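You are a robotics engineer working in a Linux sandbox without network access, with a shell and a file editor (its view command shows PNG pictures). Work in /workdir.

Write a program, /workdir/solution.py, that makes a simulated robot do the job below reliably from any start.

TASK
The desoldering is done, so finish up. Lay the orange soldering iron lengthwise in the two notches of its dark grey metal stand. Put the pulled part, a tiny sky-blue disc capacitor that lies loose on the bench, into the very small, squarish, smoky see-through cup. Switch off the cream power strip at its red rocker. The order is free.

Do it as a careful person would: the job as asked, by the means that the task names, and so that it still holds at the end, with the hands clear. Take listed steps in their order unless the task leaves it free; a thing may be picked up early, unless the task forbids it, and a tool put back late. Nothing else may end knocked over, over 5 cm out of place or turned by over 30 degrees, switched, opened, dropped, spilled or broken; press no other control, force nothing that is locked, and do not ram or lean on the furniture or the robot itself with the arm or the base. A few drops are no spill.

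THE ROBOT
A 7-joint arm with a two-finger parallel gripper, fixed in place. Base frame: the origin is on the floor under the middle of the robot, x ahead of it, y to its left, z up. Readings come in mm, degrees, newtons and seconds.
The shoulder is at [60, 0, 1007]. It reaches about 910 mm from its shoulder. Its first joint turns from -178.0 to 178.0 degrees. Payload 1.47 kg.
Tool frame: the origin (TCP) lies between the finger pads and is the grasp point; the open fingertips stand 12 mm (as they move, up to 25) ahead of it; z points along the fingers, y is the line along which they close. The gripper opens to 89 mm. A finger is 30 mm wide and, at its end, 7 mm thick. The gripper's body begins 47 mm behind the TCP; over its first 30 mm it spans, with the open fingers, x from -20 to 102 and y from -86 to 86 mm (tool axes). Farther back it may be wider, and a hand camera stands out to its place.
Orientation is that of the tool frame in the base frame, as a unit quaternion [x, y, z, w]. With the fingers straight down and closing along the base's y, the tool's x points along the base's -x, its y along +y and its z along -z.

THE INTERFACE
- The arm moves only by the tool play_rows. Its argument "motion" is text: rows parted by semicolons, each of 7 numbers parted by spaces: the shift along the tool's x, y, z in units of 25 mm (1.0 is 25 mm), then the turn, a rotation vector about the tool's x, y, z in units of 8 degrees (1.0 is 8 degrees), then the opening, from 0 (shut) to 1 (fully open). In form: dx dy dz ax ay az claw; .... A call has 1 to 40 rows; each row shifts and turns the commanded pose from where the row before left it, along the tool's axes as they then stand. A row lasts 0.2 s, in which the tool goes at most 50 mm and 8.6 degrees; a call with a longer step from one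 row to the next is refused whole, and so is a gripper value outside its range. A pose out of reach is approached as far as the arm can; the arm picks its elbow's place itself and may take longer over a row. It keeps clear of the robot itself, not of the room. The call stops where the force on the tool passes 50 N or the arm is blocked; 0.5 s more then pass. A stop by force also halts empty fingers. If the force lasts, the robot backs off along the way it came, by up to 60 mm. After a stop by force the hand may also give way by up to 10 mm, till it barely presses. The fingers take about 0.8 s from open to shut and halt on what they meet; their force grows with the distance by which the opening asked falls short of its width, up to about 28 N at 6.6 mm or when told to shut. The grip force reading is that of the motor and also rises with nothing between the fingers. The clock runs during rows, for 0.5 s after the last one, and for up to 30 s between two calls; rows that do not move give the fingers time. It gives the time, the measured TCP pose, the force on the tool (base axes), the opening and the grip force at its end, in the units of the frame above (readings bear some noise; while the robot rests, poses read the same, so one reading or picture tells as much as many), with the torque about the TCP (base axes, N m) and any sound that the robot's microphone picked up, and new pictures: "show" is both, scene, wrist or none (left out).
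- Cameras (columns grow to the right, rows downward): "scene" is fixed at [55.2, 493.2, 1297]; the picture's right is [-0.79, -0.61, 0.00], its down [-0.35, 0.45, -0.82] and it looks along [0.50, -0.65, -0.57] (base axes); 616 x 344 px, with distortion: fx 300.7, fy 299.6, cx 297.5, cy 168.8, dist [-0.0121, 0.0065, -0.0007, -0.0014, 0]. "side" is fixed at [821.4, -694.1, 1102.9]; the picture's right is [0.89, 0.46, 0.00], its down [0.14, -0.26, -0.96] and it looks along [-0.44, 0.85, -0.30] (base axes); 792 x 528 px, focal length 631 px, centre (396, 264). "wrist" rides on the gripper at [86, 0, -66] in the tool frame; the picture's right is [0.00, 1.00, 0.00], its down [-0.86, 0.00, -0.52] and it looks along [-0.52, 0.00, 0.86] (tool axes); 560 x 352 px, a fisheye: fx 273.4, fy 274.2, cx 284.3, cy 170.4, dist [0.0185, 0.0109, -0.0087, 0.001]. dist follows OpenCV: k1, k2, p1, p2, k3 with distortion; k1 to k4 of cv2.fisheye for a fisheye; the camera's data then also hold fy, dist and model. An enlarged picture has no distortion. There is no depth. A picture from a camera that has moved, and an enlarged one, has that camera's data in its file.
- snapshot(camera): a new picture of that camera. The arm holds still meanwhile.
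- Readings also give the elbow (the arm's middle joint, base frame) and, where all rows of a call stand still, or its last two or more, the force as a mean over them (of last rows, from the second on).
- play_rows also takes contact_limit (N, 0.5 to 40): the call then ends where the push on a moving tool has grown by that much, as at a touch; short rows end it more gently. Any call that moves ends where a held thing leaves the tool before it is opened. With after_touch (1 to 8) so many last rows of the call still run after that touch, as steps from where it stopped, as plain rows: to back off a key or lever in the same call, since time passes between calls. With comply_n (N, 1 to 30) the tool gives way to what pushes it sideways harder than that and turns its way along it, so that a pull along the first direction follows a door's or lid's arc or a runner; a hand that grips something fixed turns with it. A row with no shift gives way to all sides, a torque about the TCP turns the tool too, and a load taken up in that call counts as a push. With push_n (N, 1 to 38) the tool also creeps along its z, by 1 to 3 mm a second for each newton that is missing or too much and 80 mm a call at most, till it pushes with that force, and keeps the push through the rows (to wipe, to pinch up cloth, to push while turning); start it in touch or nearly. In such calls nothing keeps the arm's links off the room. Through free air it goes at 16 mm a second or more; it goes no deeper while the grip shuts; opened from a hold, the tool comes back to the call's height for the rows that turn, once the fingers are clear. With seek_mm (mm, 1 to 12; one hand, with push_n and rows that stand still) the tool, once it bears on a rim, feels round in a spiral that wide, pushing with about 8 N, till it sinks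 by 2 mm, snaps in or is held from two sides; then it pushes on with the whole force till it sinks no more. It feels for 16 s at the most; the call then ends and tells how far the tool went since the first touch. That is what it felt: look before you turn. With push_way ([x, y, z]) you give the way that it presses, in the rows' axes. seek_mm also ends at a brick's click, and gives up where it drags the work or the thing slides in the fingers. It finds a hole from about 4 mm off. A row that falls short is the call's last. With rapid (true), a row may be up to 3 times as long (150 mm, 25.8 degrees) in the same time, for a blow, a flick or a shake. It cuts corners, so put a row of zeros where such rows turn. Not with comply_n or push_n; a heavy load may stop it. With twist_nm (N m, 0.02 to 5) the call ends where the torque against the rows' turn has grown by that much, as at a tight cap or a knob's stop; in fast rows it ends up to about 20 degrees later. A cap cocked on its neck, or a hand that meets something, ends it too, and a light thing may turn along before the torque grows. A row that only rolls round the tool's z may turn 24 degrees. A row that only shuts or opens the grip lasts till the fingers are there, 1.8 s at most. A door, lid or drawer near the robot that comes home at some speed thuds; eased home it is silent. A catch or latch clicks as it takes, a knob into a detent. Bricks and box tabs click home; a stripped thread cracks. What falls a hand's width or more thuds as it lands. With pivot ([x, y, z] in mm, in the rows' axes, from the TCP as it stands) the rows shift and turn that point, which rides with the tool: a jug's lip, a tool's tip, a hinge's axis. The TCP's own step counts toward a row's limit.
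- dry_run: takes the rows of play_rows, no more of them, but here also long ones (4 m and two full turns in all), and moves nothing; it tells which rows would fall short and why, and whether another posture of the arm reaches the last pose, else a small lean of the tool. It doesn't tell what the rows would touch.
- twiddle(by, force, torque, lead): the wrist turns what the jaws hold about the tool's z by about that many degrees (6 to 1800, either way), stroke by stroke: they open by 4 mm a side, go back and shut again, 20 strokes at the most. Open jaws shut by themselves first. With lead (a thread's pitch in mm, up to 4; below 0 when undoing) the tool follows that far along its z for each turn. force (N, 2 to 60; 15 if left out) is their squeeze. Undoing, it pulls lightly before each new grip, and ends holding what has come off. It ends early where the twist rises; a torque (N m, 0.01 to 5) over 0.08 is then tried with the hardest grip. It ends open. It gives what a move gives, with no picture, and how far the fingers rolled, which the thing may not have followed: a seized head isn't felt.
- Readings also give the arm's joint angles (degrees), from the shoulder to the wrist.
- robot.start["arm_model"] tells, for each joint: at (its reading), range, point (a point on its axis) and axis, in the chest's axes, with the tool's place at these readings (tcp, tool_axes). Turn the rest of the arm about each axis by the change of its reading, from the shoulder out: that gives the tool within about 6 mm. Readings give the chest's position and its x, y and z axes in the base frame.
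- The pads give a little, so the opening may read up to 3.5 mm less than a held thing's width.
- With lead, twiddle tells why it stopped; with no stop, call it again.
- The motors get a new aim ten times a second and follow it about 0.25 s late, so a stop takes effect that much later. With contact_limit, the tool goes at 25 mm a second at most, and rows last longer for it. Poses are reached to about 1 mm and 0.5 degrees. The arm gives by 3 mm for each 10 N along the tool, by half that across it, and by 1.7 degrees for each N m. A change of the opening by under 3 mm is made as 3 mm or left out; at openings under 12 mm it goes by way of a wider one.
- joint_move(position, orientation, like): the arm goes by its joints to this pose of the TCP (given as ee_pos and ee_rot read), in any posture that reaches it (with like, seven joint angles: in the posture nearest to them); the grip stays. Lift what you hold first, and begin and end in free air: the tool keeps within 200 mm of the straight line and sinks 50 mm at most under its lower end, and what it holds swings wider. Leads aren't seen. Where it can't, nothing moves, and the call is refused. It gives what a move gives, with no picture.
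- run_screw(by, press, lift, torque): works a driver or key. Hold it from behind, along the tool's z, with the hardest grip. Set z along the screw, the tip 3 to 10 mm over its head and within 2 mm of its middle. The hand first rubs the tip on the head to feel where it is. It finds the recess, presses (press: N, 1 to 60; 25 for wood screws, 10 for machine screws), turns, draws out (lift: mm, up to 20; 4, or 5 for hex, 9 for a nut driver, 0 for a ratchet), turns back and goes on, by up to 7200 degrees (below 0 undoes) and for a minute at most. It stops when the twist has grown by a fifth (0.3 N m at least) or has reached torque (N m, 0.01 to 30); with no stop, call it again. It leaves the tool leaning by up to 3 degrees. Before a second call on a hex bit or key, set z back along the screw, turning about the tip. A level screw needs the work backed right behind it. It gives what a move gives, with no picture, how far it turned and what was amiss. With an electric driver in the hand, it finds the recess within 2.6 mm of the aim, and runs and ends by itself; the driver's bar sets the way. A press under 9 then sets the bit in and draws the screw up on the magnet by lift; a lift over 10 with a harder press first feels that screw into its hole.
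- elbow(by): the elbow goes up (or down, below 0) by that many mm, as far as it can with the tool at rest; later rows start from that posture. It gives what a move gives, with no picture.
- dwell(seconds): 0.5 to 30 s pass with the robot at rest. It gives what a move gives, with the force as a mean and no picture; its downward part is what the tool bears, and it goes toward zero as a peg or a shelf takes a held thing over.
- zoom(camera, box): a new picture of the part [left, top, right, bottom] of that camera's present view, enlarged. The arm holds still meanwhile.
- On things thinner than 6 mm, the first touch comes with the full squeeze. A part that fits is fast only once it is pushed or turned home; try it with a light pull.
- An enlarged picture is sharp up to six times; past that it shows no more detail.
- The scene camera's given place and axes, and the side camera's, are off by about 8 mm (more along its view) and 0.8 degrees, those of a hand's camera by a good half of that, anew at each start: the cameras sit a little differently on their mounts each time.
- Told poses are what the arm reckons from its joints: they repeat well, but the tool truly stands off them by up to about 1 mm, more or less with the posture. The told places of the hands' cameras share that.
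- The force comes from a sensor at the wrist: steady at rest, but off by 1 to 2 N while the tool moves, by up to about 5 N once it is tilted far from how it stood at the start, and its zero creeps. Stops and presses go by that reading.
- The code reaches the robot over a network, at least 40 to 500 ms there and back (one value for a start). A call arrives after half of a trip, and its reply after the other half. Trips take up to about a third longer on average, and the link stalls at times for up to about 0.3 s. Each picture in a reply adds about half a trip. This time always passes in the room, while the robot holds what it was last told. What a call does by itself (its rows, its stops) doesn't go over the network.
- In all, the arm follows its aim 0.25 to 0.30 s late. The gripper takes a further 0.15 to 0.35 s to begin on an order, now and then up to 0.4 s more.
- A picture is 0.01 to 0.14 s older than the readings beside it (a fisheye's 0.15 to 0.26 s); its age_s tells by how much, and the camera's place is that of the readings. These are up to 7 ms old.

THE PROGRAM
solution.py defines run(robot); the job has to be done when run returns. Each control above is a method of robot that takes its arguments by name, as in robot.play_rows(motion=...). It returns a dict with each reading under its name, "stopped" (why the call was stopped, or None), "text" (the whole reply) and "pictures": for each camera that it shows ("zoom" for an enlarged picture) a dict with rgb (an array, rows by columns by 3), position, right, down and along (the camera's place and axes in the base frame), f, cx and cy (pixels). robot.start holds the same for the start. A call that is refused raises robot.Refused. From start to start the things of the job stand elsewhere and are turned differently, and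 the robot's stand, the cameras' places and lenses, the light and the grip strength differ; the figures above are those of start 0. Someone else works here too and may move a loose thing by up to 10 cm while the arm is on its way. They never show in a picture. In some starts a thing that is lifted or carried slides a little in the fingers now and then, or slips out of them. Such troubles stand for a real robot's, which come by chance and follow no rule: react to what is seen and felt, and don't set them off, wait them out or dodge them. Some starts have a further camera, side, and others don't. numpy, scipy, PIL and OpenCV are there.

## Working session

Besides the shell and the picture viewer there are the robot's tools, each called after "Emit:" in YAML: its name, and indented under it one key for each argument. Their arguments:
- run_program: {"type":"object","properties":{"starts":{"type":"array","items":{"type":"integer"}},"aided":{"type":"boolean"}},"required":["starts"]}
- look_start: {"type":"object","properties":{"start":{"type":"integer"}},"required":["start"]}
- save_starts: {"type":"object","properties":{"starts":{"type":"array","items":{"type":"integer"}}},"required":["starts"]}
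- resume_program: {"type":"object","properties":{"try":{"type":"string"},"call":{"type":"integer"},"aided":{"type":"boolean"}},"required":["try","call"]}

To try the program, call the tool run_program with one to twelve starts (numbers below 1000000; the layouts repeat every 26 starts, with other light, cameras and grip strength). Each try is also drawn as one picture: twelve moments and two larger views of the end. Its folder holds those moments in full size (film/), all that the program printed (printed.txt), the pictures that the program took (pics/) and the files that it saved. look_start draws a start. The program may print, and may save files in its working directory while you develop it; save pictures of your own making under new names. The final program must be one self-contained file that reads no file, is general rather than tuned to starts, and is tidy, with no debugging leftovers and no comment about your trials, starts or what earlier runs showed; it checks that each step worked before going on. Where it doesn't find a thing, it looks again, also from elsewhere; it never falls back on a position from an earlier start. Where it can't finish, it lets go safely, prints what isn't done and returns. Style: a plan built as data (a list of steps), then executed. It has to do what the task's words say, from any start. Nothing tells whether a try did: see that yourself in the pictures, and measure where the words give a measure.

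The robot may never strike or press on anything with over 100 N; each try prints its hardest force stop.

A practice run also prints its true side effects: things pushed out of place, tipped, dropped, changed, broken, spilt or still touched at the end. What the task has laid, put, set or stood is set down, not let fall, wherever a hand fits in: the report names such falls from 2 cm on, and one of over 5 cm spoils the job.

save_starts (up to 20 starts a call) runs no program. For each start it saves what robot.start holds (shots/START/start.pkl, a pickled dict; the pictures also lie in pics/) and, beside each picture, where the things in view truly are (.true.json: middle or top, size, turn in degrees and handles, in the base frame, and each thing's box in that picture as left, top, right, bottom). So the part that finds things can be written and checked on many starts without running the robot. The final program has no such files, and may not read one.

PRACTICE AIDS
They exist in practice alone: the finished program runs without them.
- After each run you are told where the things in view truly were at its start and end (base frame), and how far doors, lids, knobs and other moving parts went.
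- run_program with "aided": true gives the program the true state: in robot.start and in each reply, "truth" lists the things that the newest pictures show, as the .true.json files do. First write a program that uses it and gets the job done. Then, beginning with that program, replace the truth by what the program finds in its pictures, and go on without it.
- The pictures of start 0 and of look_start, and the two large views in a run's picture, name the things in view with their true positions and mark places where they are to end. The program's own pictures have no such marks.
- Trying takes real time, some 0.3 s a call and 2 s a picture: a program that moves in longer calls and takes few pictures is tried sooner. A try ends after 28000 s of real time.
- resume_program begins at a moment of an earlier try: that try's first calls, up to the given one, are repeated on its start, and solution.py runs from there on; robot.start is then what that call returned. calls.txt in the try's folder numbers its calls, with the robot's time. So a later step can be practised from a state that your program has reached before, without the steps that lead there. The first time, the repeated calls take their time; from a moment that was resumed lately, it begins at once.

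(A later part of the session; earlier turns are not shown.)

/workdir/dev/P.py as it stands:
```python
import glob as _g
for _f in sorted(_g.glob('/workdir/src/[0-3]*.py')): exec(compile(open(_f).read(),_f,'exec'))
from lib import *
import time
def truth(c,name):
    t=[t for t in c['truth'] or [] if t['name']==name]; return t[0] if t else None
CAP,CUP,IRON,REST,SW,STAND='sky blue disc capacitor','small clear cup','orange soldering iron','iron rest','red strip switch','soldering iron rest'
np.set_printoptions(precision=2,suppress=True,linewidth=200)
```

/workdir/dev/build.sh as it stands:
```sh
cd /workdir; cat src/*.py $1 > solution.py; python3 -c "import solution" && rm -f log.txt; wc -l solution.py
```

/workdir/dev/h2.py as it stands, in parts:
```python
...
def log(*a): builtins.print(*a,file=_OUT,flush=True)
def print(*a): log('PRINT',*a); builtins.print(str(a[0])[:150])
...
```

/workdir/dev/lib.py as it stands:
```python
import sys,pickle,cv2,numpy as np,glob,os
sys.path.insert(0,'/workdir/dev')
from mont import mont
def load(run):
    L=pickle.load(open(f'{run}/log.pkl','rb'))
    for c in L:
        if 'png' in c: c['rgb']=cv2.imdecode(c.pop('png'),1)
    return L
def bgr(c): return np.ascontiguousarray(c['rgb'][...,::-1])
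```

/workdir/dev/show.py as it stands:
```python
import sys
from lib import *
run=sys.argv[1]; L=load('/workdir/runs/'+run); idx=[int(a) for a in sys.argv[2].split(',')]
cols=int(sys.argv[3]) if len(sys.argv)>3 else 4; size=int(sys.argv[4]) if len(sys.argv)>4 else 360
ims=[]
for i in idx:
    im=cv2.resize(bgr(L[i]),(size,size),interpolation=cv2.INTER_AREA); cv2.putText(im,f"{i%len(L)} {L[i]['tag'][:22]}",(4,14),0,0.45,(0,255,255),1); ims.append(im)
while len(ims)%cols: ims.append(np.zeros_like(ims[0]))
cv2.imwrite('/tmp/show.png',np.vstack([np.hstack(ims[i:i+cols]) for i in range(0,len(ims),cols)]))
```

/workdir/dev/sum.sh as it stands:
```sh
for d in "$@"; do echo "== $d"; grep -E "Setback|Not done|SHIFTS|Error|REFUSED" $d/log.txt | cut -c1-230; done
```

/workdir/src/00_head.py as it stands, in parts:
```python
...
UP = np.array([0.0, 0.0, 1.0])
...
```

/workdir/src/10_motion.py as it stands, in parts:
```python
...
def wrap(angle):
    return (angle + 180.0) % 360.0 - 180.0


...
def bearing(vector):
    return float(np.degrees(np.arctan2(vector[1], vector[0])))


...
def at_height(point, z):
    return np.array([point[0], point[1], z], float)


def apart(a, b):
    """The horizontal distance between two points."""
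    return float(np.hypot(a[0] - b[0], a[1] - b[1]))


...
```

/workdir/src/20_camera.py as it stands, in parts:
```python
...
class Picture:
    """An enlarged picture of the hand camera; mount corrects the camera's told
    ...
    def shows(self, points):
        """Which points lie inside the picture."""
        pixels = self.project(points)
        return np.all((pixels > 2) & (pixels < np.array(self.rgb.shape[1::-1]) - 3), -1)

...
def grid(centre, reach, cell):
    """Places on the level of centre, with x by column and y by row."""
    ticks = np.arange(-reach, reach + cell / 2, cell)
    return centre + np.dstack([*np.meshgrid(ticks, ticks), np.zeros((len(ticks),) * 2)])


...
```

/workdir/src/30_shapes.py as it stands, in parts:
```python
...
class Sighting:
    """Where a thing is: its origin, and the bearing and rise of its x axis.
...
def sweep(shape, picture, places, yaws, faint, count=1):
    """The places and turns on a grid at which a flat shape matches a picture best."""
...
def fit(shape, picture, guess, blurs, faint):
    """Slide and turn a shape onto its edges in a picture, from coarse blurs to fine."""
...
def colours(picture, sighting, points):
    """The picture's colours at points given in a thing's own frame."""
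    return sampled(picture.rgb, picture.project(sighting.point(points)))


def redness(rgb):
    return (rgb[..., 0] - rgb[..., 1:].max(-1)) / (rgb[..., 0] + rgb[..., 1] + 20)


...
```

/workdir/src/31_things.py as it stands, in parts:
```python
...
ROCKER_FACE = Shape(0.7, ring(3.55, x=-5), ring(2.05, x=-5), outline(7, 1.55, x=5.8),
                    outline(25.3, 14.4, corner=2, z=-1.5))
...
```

Emit:
run_program:
  starts: [26,29,33,36]
  aided: true

```text
start 26: the program ran to its end; ended at 844 s after 630 calls; force stops 0; side effects: none; picture: runs/026_start26/film.png
truly, at the start (base frame, mm): orange soldering iron middle [625.0, 304.0, 736.0], turned -96.0 degrees; iron rest top [398.0, 84.0, 752.0], turned 6.0 degrees; sky blue disc capacitor middle [647.0, -67.0, 722.0], turned -96.0 degrees; small clear cup middle [485.0, -269.0, 730.0], turned -52.0 degrees; red strip switch middle [772.0, 90.0, 751.0], turned to 12.0 degrees (shut -12.0, open 12.0); steel parts dish middle [432.0, -501.0, 741.0], turned -96.0 degrees; blackened glass fuse middle [441.0, -512.0, 737.0], turned -66.0 degrees
truly, at the end (base frame, mm): orange soldering iron middle [398.0, 85.0, 768.0], turned -84.0 degrees; iron rest top [398.0, 84.0, 752.0], turned 6.0 degrees; sky blue disc capacitor middle [484.0, -268.0, 728.0], turned -94.0 degrees; small clear cup middle [485.0, -269.0, 730.0], turned -52.0 degrees; red strip switch middle [771.0, 90.0, 751.0], turned to -12.0 degrees (shut -12.0, open 12.0); black remote control middle [678.0, 153.0, 729.0], turned -14.0 degrees; soldering iron rest middle [397.0, 96.0, 753.0], turned 6.0 degrees; soldering iron cord middle [728.0, 4.0, 734.0]; black iron plug middle [782.0, 132.0, 743.0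], turned -96.0 degrees
truly, parts that move: red strip switch turns from -12 (shut) to 12 (open) degrees: 12 at the start, -12 to 12 on the way, -12 at the end; solder sucker release button slides from 0 (shut) to 3 (open) mm: -0 at the start, -0 to -0 on the way, -0 at the end; solder sucker plunger slides from 0 (shut) to 36 (open) mm: -0 at the start, -0 to -0 on the way, -0 at the end; multimeter dial turns from 0 (shut) to 180 (open) degrees: 0 at the start, 0 to 0 on the way, 0 at the end
Setback while trying to put the capacitor into the cup: the capacitor is not where it was
Setback while trying to switch off the power strip: the strip is not where it was
Setback while trying to lay the iron in its stand: the iron is not where it was
The capacitor is in the cup, the strip is off and the iron lies in its stand.

start 29: the program ran to its end; ended at 680 s after 500 calls; force stops 0; side effects: none; picture: runs/026_start29/film.png
truly, at the start (base frame, mm): orange soldering iron middle [487.0, 385.0, 736.0], turned -84.0 degrees; iron rest top [337.0, 317.0, 752.0], turned 168.0 degrees; sky blue disc capacitor middle [588.0, 27.0, 722.0], turned -83.0 degrees; small clear cup middle [506.0, -45.0, 730.0], turned 51.0 degrees; red strip switch middle [677.0, 207.0, 751.0], turned to 12.0 degrees (shut -12.0, open 12.0); steel parts dish middle [471.0, -443.0, 741.0], turned -83.0 degrees; blackened glass fuse middle [482.0, -452.0, 737.0], turned -53.0 degrees; blue solder sucker middle [626.0, -258.0, 730.0], turned -83.0 degrees; solder sucker release button middle [632.0, -316.0, 743.0], slid to -0.0 (shut 0.0, open 3.0); small flux brush middle [590.0, -108.0, 724.0], turned -81.0 degrees; flux tin lid middle [643.0, -101.0, 739.0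], turned -83.0 degrees; solder sucker plunger middle [638.0, -366.0, 730.0], slid to -0.0 (shut 0.0, open 36.0); tin of flux paste middle [643.0, -101.0, 730.0], turned -83.0 degrees; block battery middle [695.0, -206.0, 744.0], turned -73.0 degrees
truly, at the end (base frame, mm): orange soldering iron middle [335.0, 316.0, 773.0], turned 74.0 degrees; iron rest top [337.0, 317.0, 752.0], turned 168.0 degrees; sky blue disc capacitor middle [505.0, -45.0, 726.0], turned -80.0 degrees; small clear cup middle [506.0, -45.0, 730.0], turned 51.0 degrees; red strip switch middle [676.0, 207.0, 751.0], turned to -12.0 degrees (shut -12.0, open 12.0); black remote control middle [571.0, 248.0, 729.0], turned -1.0 degrees; soldering iron rest middle [334.0, 305.0, 753.0], turned 168.0 degrees; black iron plug middle [677.0, 250.0, 743.0], turned -83.0 degrees; cut-off white plug middle [586.0, 370.0, 727.0], turned -111.0 degrees; soldering iron cord middle [677.0, 337.0, 742.0]
truly, parts that move: red strip switch turns from -12 (shut) to 12 (open) degrees: 12 at the start, -12 to 12 on the way, -12 at the end; solder sucker release button slides from 0 (shut) to 3 (open) mm: -0 at the start, -0 to -0 on the way, -0 at the end; solder sucker plunger slides from 0 (shut) to 36 (open) mm: -0 at the start, -0 to -0 on the way, -0 at the end; multimeter dial turns from 0 (shut) to 180 (open) degrees: 0 at the start, 0 to 0 on the way, 0 at the end
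Setback while trying to put the capacitor into the cup: the capacitor is not where it was
Setback while trying to switch off the power strip: the strip is not where it was
Setback while trying to lay the iron in its stand: the iron is not where it was
Setback while trying to lay the iron in its stand: the iron is not where it was
Setback while trying to lay the iron in its stand: the iron is not where it was
Setback while trying to lay the iron in its stand: the iron is not where it was
Setback while trying to lay the iron in its stand: the iron is not where it was
Setback while trying to lay the iron in its stand: the iron is not where it was
Setback while trying to lay the iron in its stand: the iron is not where it was
Setback while trying to lay the iron in its stand: the iron is not where it was
Setback while trying to lay the iron in its stand: the iron is not where it was
Setback while trying to lay the iron in its stand: the iron is not where it was
Setback while trying to lay the iron in its stand: the iron is not where it was
Not done: lay the iron in its stand.

start 33: the program ran to its end; ended at 492 s after 363 calls; force stops 0; side effects: none; picture: runs/026_start33/film.png
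truly, at the start (base frame, mm): orange soldering iron middle [498.0, 486.0, 738.0], turned -172.0 degrees; iron rest top [382.0, 217.0, 752.0], turned 169.0 degrees; sky blue disc capacitor middle [630.0, 35.0, 722.0], turned -85.0 degrees; small clear cup middle [571.0, 23.0, 730.0], turned -16.0 degrees; red strip switch middle [723.0, 212.0, 751.0], turned to 12.0 degrees (shut -12.0, open 12.0); soldering iron rest middle [380.0, 206.0, 753.0], turned 169.0 degrees; black remote control middle [619.0, 256.0, 729.0], turned -3.0 degrees; soldering iron cord middle [642.0, 322.0, 737.0]; cut-off white plug middle [637.0, 378.0, 727.0], turned -113.0 degrees; black iron plug middle [725.0, 255.0, 743.0], turned -85.0 degrees
truly, at the end (base frame, mm): orange soldering iron middle [382.0, 217.0, 768.0], turned 80.0 degrees; iron rest top [382.0, 217.0, 752.0], turned 169.0 degrees; sky blue disc capacitor middle [570.0, 21.0, 728.0], turned -75.0 degrees; small clear cup middle [571.0, 23.0, 730.0], turned -16.0 degrees; red strip switch middle [722.0, 212.0, 751.0], turned to -11.9 degrees (shut -12.0, open 12.0); black remote control middle [619.0, 256.0, 729.0], turned -3.0 degrees; soldering iron rest middle [380.0, 206.0, 753.0], turned 169.0 degrees; soldering iron cord middle [675.0, 300.0, 743.0]; black iron plug middle [725.0, 255.0, 743.0], turned -85.0 degrees; cut-off white plug middle [638.0, 377.0, 727.0], turned -111.0 degrees
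truly, parts that move: red strip switch turns from -12 (shut) to 12 (open) degrees: 12 at the start, -11.9 to 12 on the way, -11.9 at the end; solder sucker release button slides from 0 (shut) to 3 (open) mm: -0 at the start, -0 to -0 on the way, -0 at the end; multimeter dial turns from 0 (shut) to 180 (open) degrees: 0 at the start, 0 to 0 on the way, 0 at the end; solder sucker plunger slides from 0 (shut) to 36 (open) mm: -0 at the start, -0 to -0 on the way, -0 at the end
Setback while trying to put the capacitor into the cup: the capacitor is not where it was
Setback while trying to switch off the power strip: the strip is not where it was
Setback while trying to lay the iron in its stand: the iron is not where it was
The capacitor is in the cup, the strip is off and the iron lies in its stand.

start 36: the program ran to its end; ended at 621 s after 386 calls; force stops 0; side effects: none; picture: runs/026_start36/film.png
truly, at the start (base frame, mm): orange soldering iron middle [322.0, 392.0, 738.0], turned -168.0 degrees; iron rest top [337.0, 242.0, 752.0], turned 155.0 degrees; sky blue disc capacitor middle [518.0, 4.0, 722.0], turned -87.0 degrees; small clear cup middle [353.0, -100.0, 730.0], turned -128.0 degrees; red strip switch middle [618.0, 177.0, 751.0], turned to 12.0 degrees (shut -12.0, open 12.0); soldering iron rest middle [332.0, 231.0, 753.0], turned 155.0 degrees
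truly, at the end (base frame, mm): orange soldering iron middle [338.0, 243.0, 768.0], turned 65.0 degrees; iron rest top [337.0, 242.0, 752.0], turned 155.0 degrees; sky blue disc capacitor middle [355.0, -99.0, 728.0], turned -141.0 degrees; small clear cup middle [353.0, -100.0, 730.0], turned -128.0 degrees; red strip switch middle [617.0, 177.0, 751.0], turned to -12.0 degrees (shut -12.0, open 12.0); black remote control middle [516.0, 225.0, 729.0], turned -5.0 degrees; soldering iron cord middle [553.0, 204.0, 733.0]; soldering iron rest middle [332.0, 231.0, 753.0], turned 155.0 degrees; black iron plug middle [622.0, 220.0, 743.0], turned -87.0 degrees; cut-off white plug middle [539.0, 346.0, 727.0], turned -115.0 degrees
truly, parts that move: red strip switch turns from -12 (shut) to 12 (open) degrees: 12 at the start, -12 to 12 on the way, -12 at the end; solder sucker release button slides from 0 (shut) to 3 (open) mm: -0 at the start, -0 to -0 on the way, -0 at the end; solder sucker plunger slides from 0 (shut) to 36 (open) mm: -0 at the start, -0 to -0 on the way, -0 at the end; multimeter dial turns from 0 (shut) to 180 (open) degrees: 0 at the start, 0 to 0 on the way, 0 at the end
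Setback while trying to put the capacitor into the cup: the capacitor is not where it was
Setback while trying to switch off the power strip: the strip is not where it was
Setback while trying to lay the iron in its stand: the iron is not where it was
The capacitor is in the cup, the strip is off and the iron lies in its stand.
```

```bash
cd /workdir; sh dev/sum.sh runs/026_* | grep -E "==|SHIFTS"; for s in 26 29; do echo "#### $s"; grep -E "STEP|LOCATED|STALE|PRINT|CARRY|AHEAD|CHECK" runs/026_start$s/log.txt | cut -c1-170 | uniq | head -$([ $s = 26 ] && echo 50 || echo 90) | tail -n +8; done
```

```text
== runs/026_start26
SHIFTS [] cap [-1.  1. -2.] iron [1.  0.2 0. ] 0.0 tilt 1 cuptilt 0 sw -12.0 pics 154 calls 630 t 843.7 cpu 48
== runs/026_start29
SHIFTS [('window', 8, 7), ('offcut', 8, 0)] cap [-1.  0. -4.] iron [ 1.  -1.3  5. ] -4.0 tilt 36 cuptilt 0 sw -12.0 pics 118 calls 500 t 679.5 cpu 43
== runs/026_start33
SHIFTS [] cap [-1. -2. -2.] iron [ 0.8 -0.1  0. ] 1.0 tilt 9 cuptilt 0 sw -11.9 pics 82 calls 363 t 492.1 cpu 28
== runs/026_start36
SHIFTS [] cap [ 2.  1. -2.] iron [-1.4  0.4  0. ] 0.0 tilt 5 cuptilt 0 sw -12.0 pics 90 calls 386 t 620.8 cpu 31
#### 26
STEP find_capacitor
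LOCATED the capacitor [647.3 -68.4 722.3] yaw 81.0 rise 0.0 score 0.47 pics 3 ERR [ 2.2 -0.5  0.3] -3.0 0.0
STEP calibrate_on_capacitor
STEP camera_is_calibrated
CHECK camera_is_calibrated True
STEP capacitor_is_in_cup
LOCATED the cup [ 484.9 -269.2  720.6] yaw 38.5 rise 0.0 score 0.95 pics 2 ERR [ 0.1 -0.2  0.6] 90.5 0.0
STALE the cup [-19.2  24.4   0. ]
CHECK capacitor_is_in_cup False
STEP find_capacitor
LOCATED the capacitor [647.  -70.6 721.9] yaw 78.0 rise 0.0 score 0.49 pics 2 ERR [-0.1 -0.3 -0.1] -6.0 0.0
STALE the capacitor [97.9  9.   0. ]
STEP plan_pinch
STEP reach_over_capacitor
PRINT Setback while trying to put the capacitor into the cup: the capacitor is not where it was
STEP capacitor_is_in_cup
LOCATED the cup [ 484.8 -268.7  720.6] yaw 38.2 rise 0.0 score 0.95 pics 5 ERR [-0.4 -0.   0.6] 90.2 0.0
CHECK capacitor_is_in_cup False
STEP find_capacitor
LOCATED the capacitor [646.8 -70.6 721.8] yaw 78.0 rise 0.0 score 0.50 pics 7 ERR [-0.1 -0.2 -0.2] -6.0 0.0
STEP plan_pinch
STEP reach_over_capacitor
STEP pick_up_capacitor
STEP carry_capacitor_to_cup
STEP centre_capacitor_over_cup
STEP let_capacitor_into_cup
STEP capacitor_is_in_cup
LOCATED the cup [ 484.7 -269.2  720.6] yaw 38.3 rise 0.0 score 0.95 pics 1 ERR [ 0.  -0.3  0.6] 90.3 0.0
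CHECK capacitor_is_in_cup True
STEP strip_is_off
LOCATED the strip's rocker [772.6  90.  755.6] yaw -5.6 rise -11.2 score 0.00 pics 48 ERR [-0.5 -0.1  0.5] 0.1 -12.0
STALE the strip's rocker [-69.7 -15.6   0. ]
CHECK strip_is_off False
STEP touch_rocker
PRINT Setback while trying to switch off the power strip: the strip is not where it was
STEP strip_is_off
LOCATED the strip's rocker [772.6  89.8 755.6] yaw -5.8 rise -10.7 score 0.00 pics 33 ERR [-0.5 -0.2  0.5] -0.0 -12.0
CHECK strip_is_off False
STEP touch_rocker
STEP press_rocker
STEP strip_is_off
LOCATED the strip's rocker [770.1  90.2 755.6] yaw -5.7 rise 12.7 score 0.00 pics 2 ERR [ 0.3 -0.8  0.6] 0.1 12.0
CHECK strip_is_off True
#### 29
STEP find_capacitor
LOCATED the capacitor [589.4  24.  724.2] yaw 96.0 rise 0.0 score 0.54 pics 3 ERR [ 0.4 -1.1  2.2] -1.0 0.0
STEP calibrate_on_capacitor
STEP camera_is_calibrated
CHECK camera_is_calibrated True
STEP capacitor_is_in_cup
LOCATED the cup [505.9 -44.6 721.3] yaw 51.0 rise 0.0 score 0.94 pics 2 ERR [0.3 0.3 1.3] 0.0 0.0
STALE the cup [57.2 -7.7  0. ]
CHECK capacitor_is_in_cup False
STEP find_capacitor
LOCATED the capacitor [588.3  24.4 722.9] yaw 93.0 rise 0.0 score 0.49 pics 2 ERR [ 0.9 -0.   0.9] -4.0 0.0
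STALE the capacitor [-27.3  65.5   0. ]
STEP plan_pinch
STEP reach_over_capacitor
PRINT Setback while trying to put the capacitor into the cup: the capacitor is not where it was
STEP capacitor_is_in_cup
LOCATED the cup [505.7 -44.7 721.3] yaw 52.4 rise 0.0 score 0.94 pics 5 ERR [0.  0.4 1.3] 1.4 0.0
CHECK capacitor_is_in_cup False
STEP find_capacitor
LOCATED the capacitor [588.5  24.4 722.9] yaw 93.0 rise 0.0 score 0.51 pics 7 ERR [ 0.9 -0.1  0.9] -4.0 0.0
STEP plan_pinch
STEP reach_over_capacitor
STEP pick_up_capacitor
STEP carry_capacitor_to_cup
STEP centre_capacitor_over_cup
STEP let_capacitor_into_cup
STEP capacitor_is_in_cup
LOCATED the cup [505.7 -44.6 721.3] yaw 51.8 rise 0.0 score 0.94 pics 1 ERR [0.1 0.5 1.3] 0.8 0.0
CHECK capacitor_is_in_cup True
STEP strip_is_off
LOCATED the strip's rocker [676.5 207.9 756.3] yaw 6.5 rise -10.8 score 0.00 pics 4 ERR [-1.6  1.1  1. ] 0.2 -12.0
STALE the strip's rocker [-25.3  -0.6   0. ]
CHECK strip_is_off False
STEP touch_rocker
PRINT Setback while trying to switch off the power strip: the strip is not where it was
STEP strip_is_off
LOCATED the strip's rocker [676.6 208.1 756.3] yaw 6.5 rise -12.5 score 0.00 pics 3 ERR [-1.5  1.2  1. ] 0.2 -12.0
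CHECK strip_is_off False
STEP touch_rocker
STEP press_rocker
STEP strip_is_off
LOCATED the strip's rocker [674.2 208.  756.3] yaw 6.6 rise 12.8 score 0.00 pics 2 ERR [-0.4  1.1  1.4] 0.2 12.0
CHECK strip_is_off True
STEP iron_is_in_stand
LOCATED the iron's stand [333.5 305.7 721.3] yaw 258.0 rise 0.0 score 0.94 pics 2 ERR [-0.5 -0.7  1.3] 0.0 0.0
STALE the iron's stand [-20.5 -36.9   0. ]
LOCATED the iron [486.8 385.  737.7] yaw 96.7 rise 2.0 score 0.00 pics 3 ERR [0.  0.2 1.7] 0.7 0.0
STALE the iron [53.5 36.3  0. ]
CHECK iron_is_in_stand False
STEP plan_carry
CARRY 1 Pose(pos=array([542.4, 401.4, 750.5]), heading=95.94315333581244, lean=array([0., 0., 0.])) 99 roll 180 top 969
STEP reach_over_iron
PRINT Setback while trying to lay the iron in its stand: the iron is not where it was
STEP iron_is_in_stand
LOCATED the iron's stand [333.3 305.4 721.3] yaw 257.7 rise 0.0 score 0.92 pics 1 ERR [-0.3 -0.7  1.3] -0.3 0.0
LOCATED the iron [486.7 385.2 737.5] yaw 96.7 rise 2.0 score 0.00 pics 7 ERR [0.2 0.2 1.5] 0.7 0.0
CHECK iron_is_in_stand False
STEP plan_carry
CARRY 1 Pose(pos=array([489.1, 365.3, 750.3]), heading=96.72813317794498, lean=array([0., 0., 0.])) 89 roll 161 top 969
STEP reach_over_iron
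STEP pick_up_iron
STEP carry_iron_to_stand
STEP lower_iron_into_notches
AHEAD 12.0 [ 12.6   0.  -13. ]
STEP let_go_of_iron
STEP iron_is_in_stand
LOCATED the iron's stand [334.  305.4 721.3] yaw 257.9 rise 0.0 score 0.79 pics 1 ERR [-0.4 -0.1  1.3] -0.1 0.0
LOCATED the iron [334.9 317.8 773.6] yaw -105.9 rise 2.1 score 0.00 pics 3 ERR [-1.7 -0.6  0.6] 0.1 0.0
CHECK iron_is_in_stand False
STEP plan_carry
CARRY 1 Pose(pos=array([340.4, 337. , 786.4]), heading=-105.86921167641641, lean=array([0., 0., 0.])) 9 roll 4 top 861
STEP reach_over_iron
PRINT Setback while trying to lay the iron in its stand: the iron is not where it was
STEP iron_is_in_stand
LOCATED the iron's stand [334.3 305.2 721.3] yaw 258.0 rise 0.0 score 0.80 pics 1 ERR [-0.3  0.2  1.3] -0.0 0.0
LOCATED the iron [334.8 317.4 773.7] yaw -105.9 rise 2.2 score 0.00 pics 2 ERR [-1.3 -0.6  0.7] 0.1 0.0
CHECK iron_is_in_stand False
STEP plan_carry
CARRY 1 Pose(pos=array([340.3, 336.6, 786.4]), heading=-105.85709622577542, lean=array([0., 0., 0.])) 9 roll 4 top 861
STEP reach_over_iron
PRINT Setback while trying to lay the iron in its stand: the iron is not where it was
STEP iron_is_in_stand
LOCATED the iron's stand [333.7 305.4 721.3] yaw 257.9 rise 0.0 score 0.80 pics 1 ERR [-0.3 -0.4  1.3] -0.1 0.0
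```

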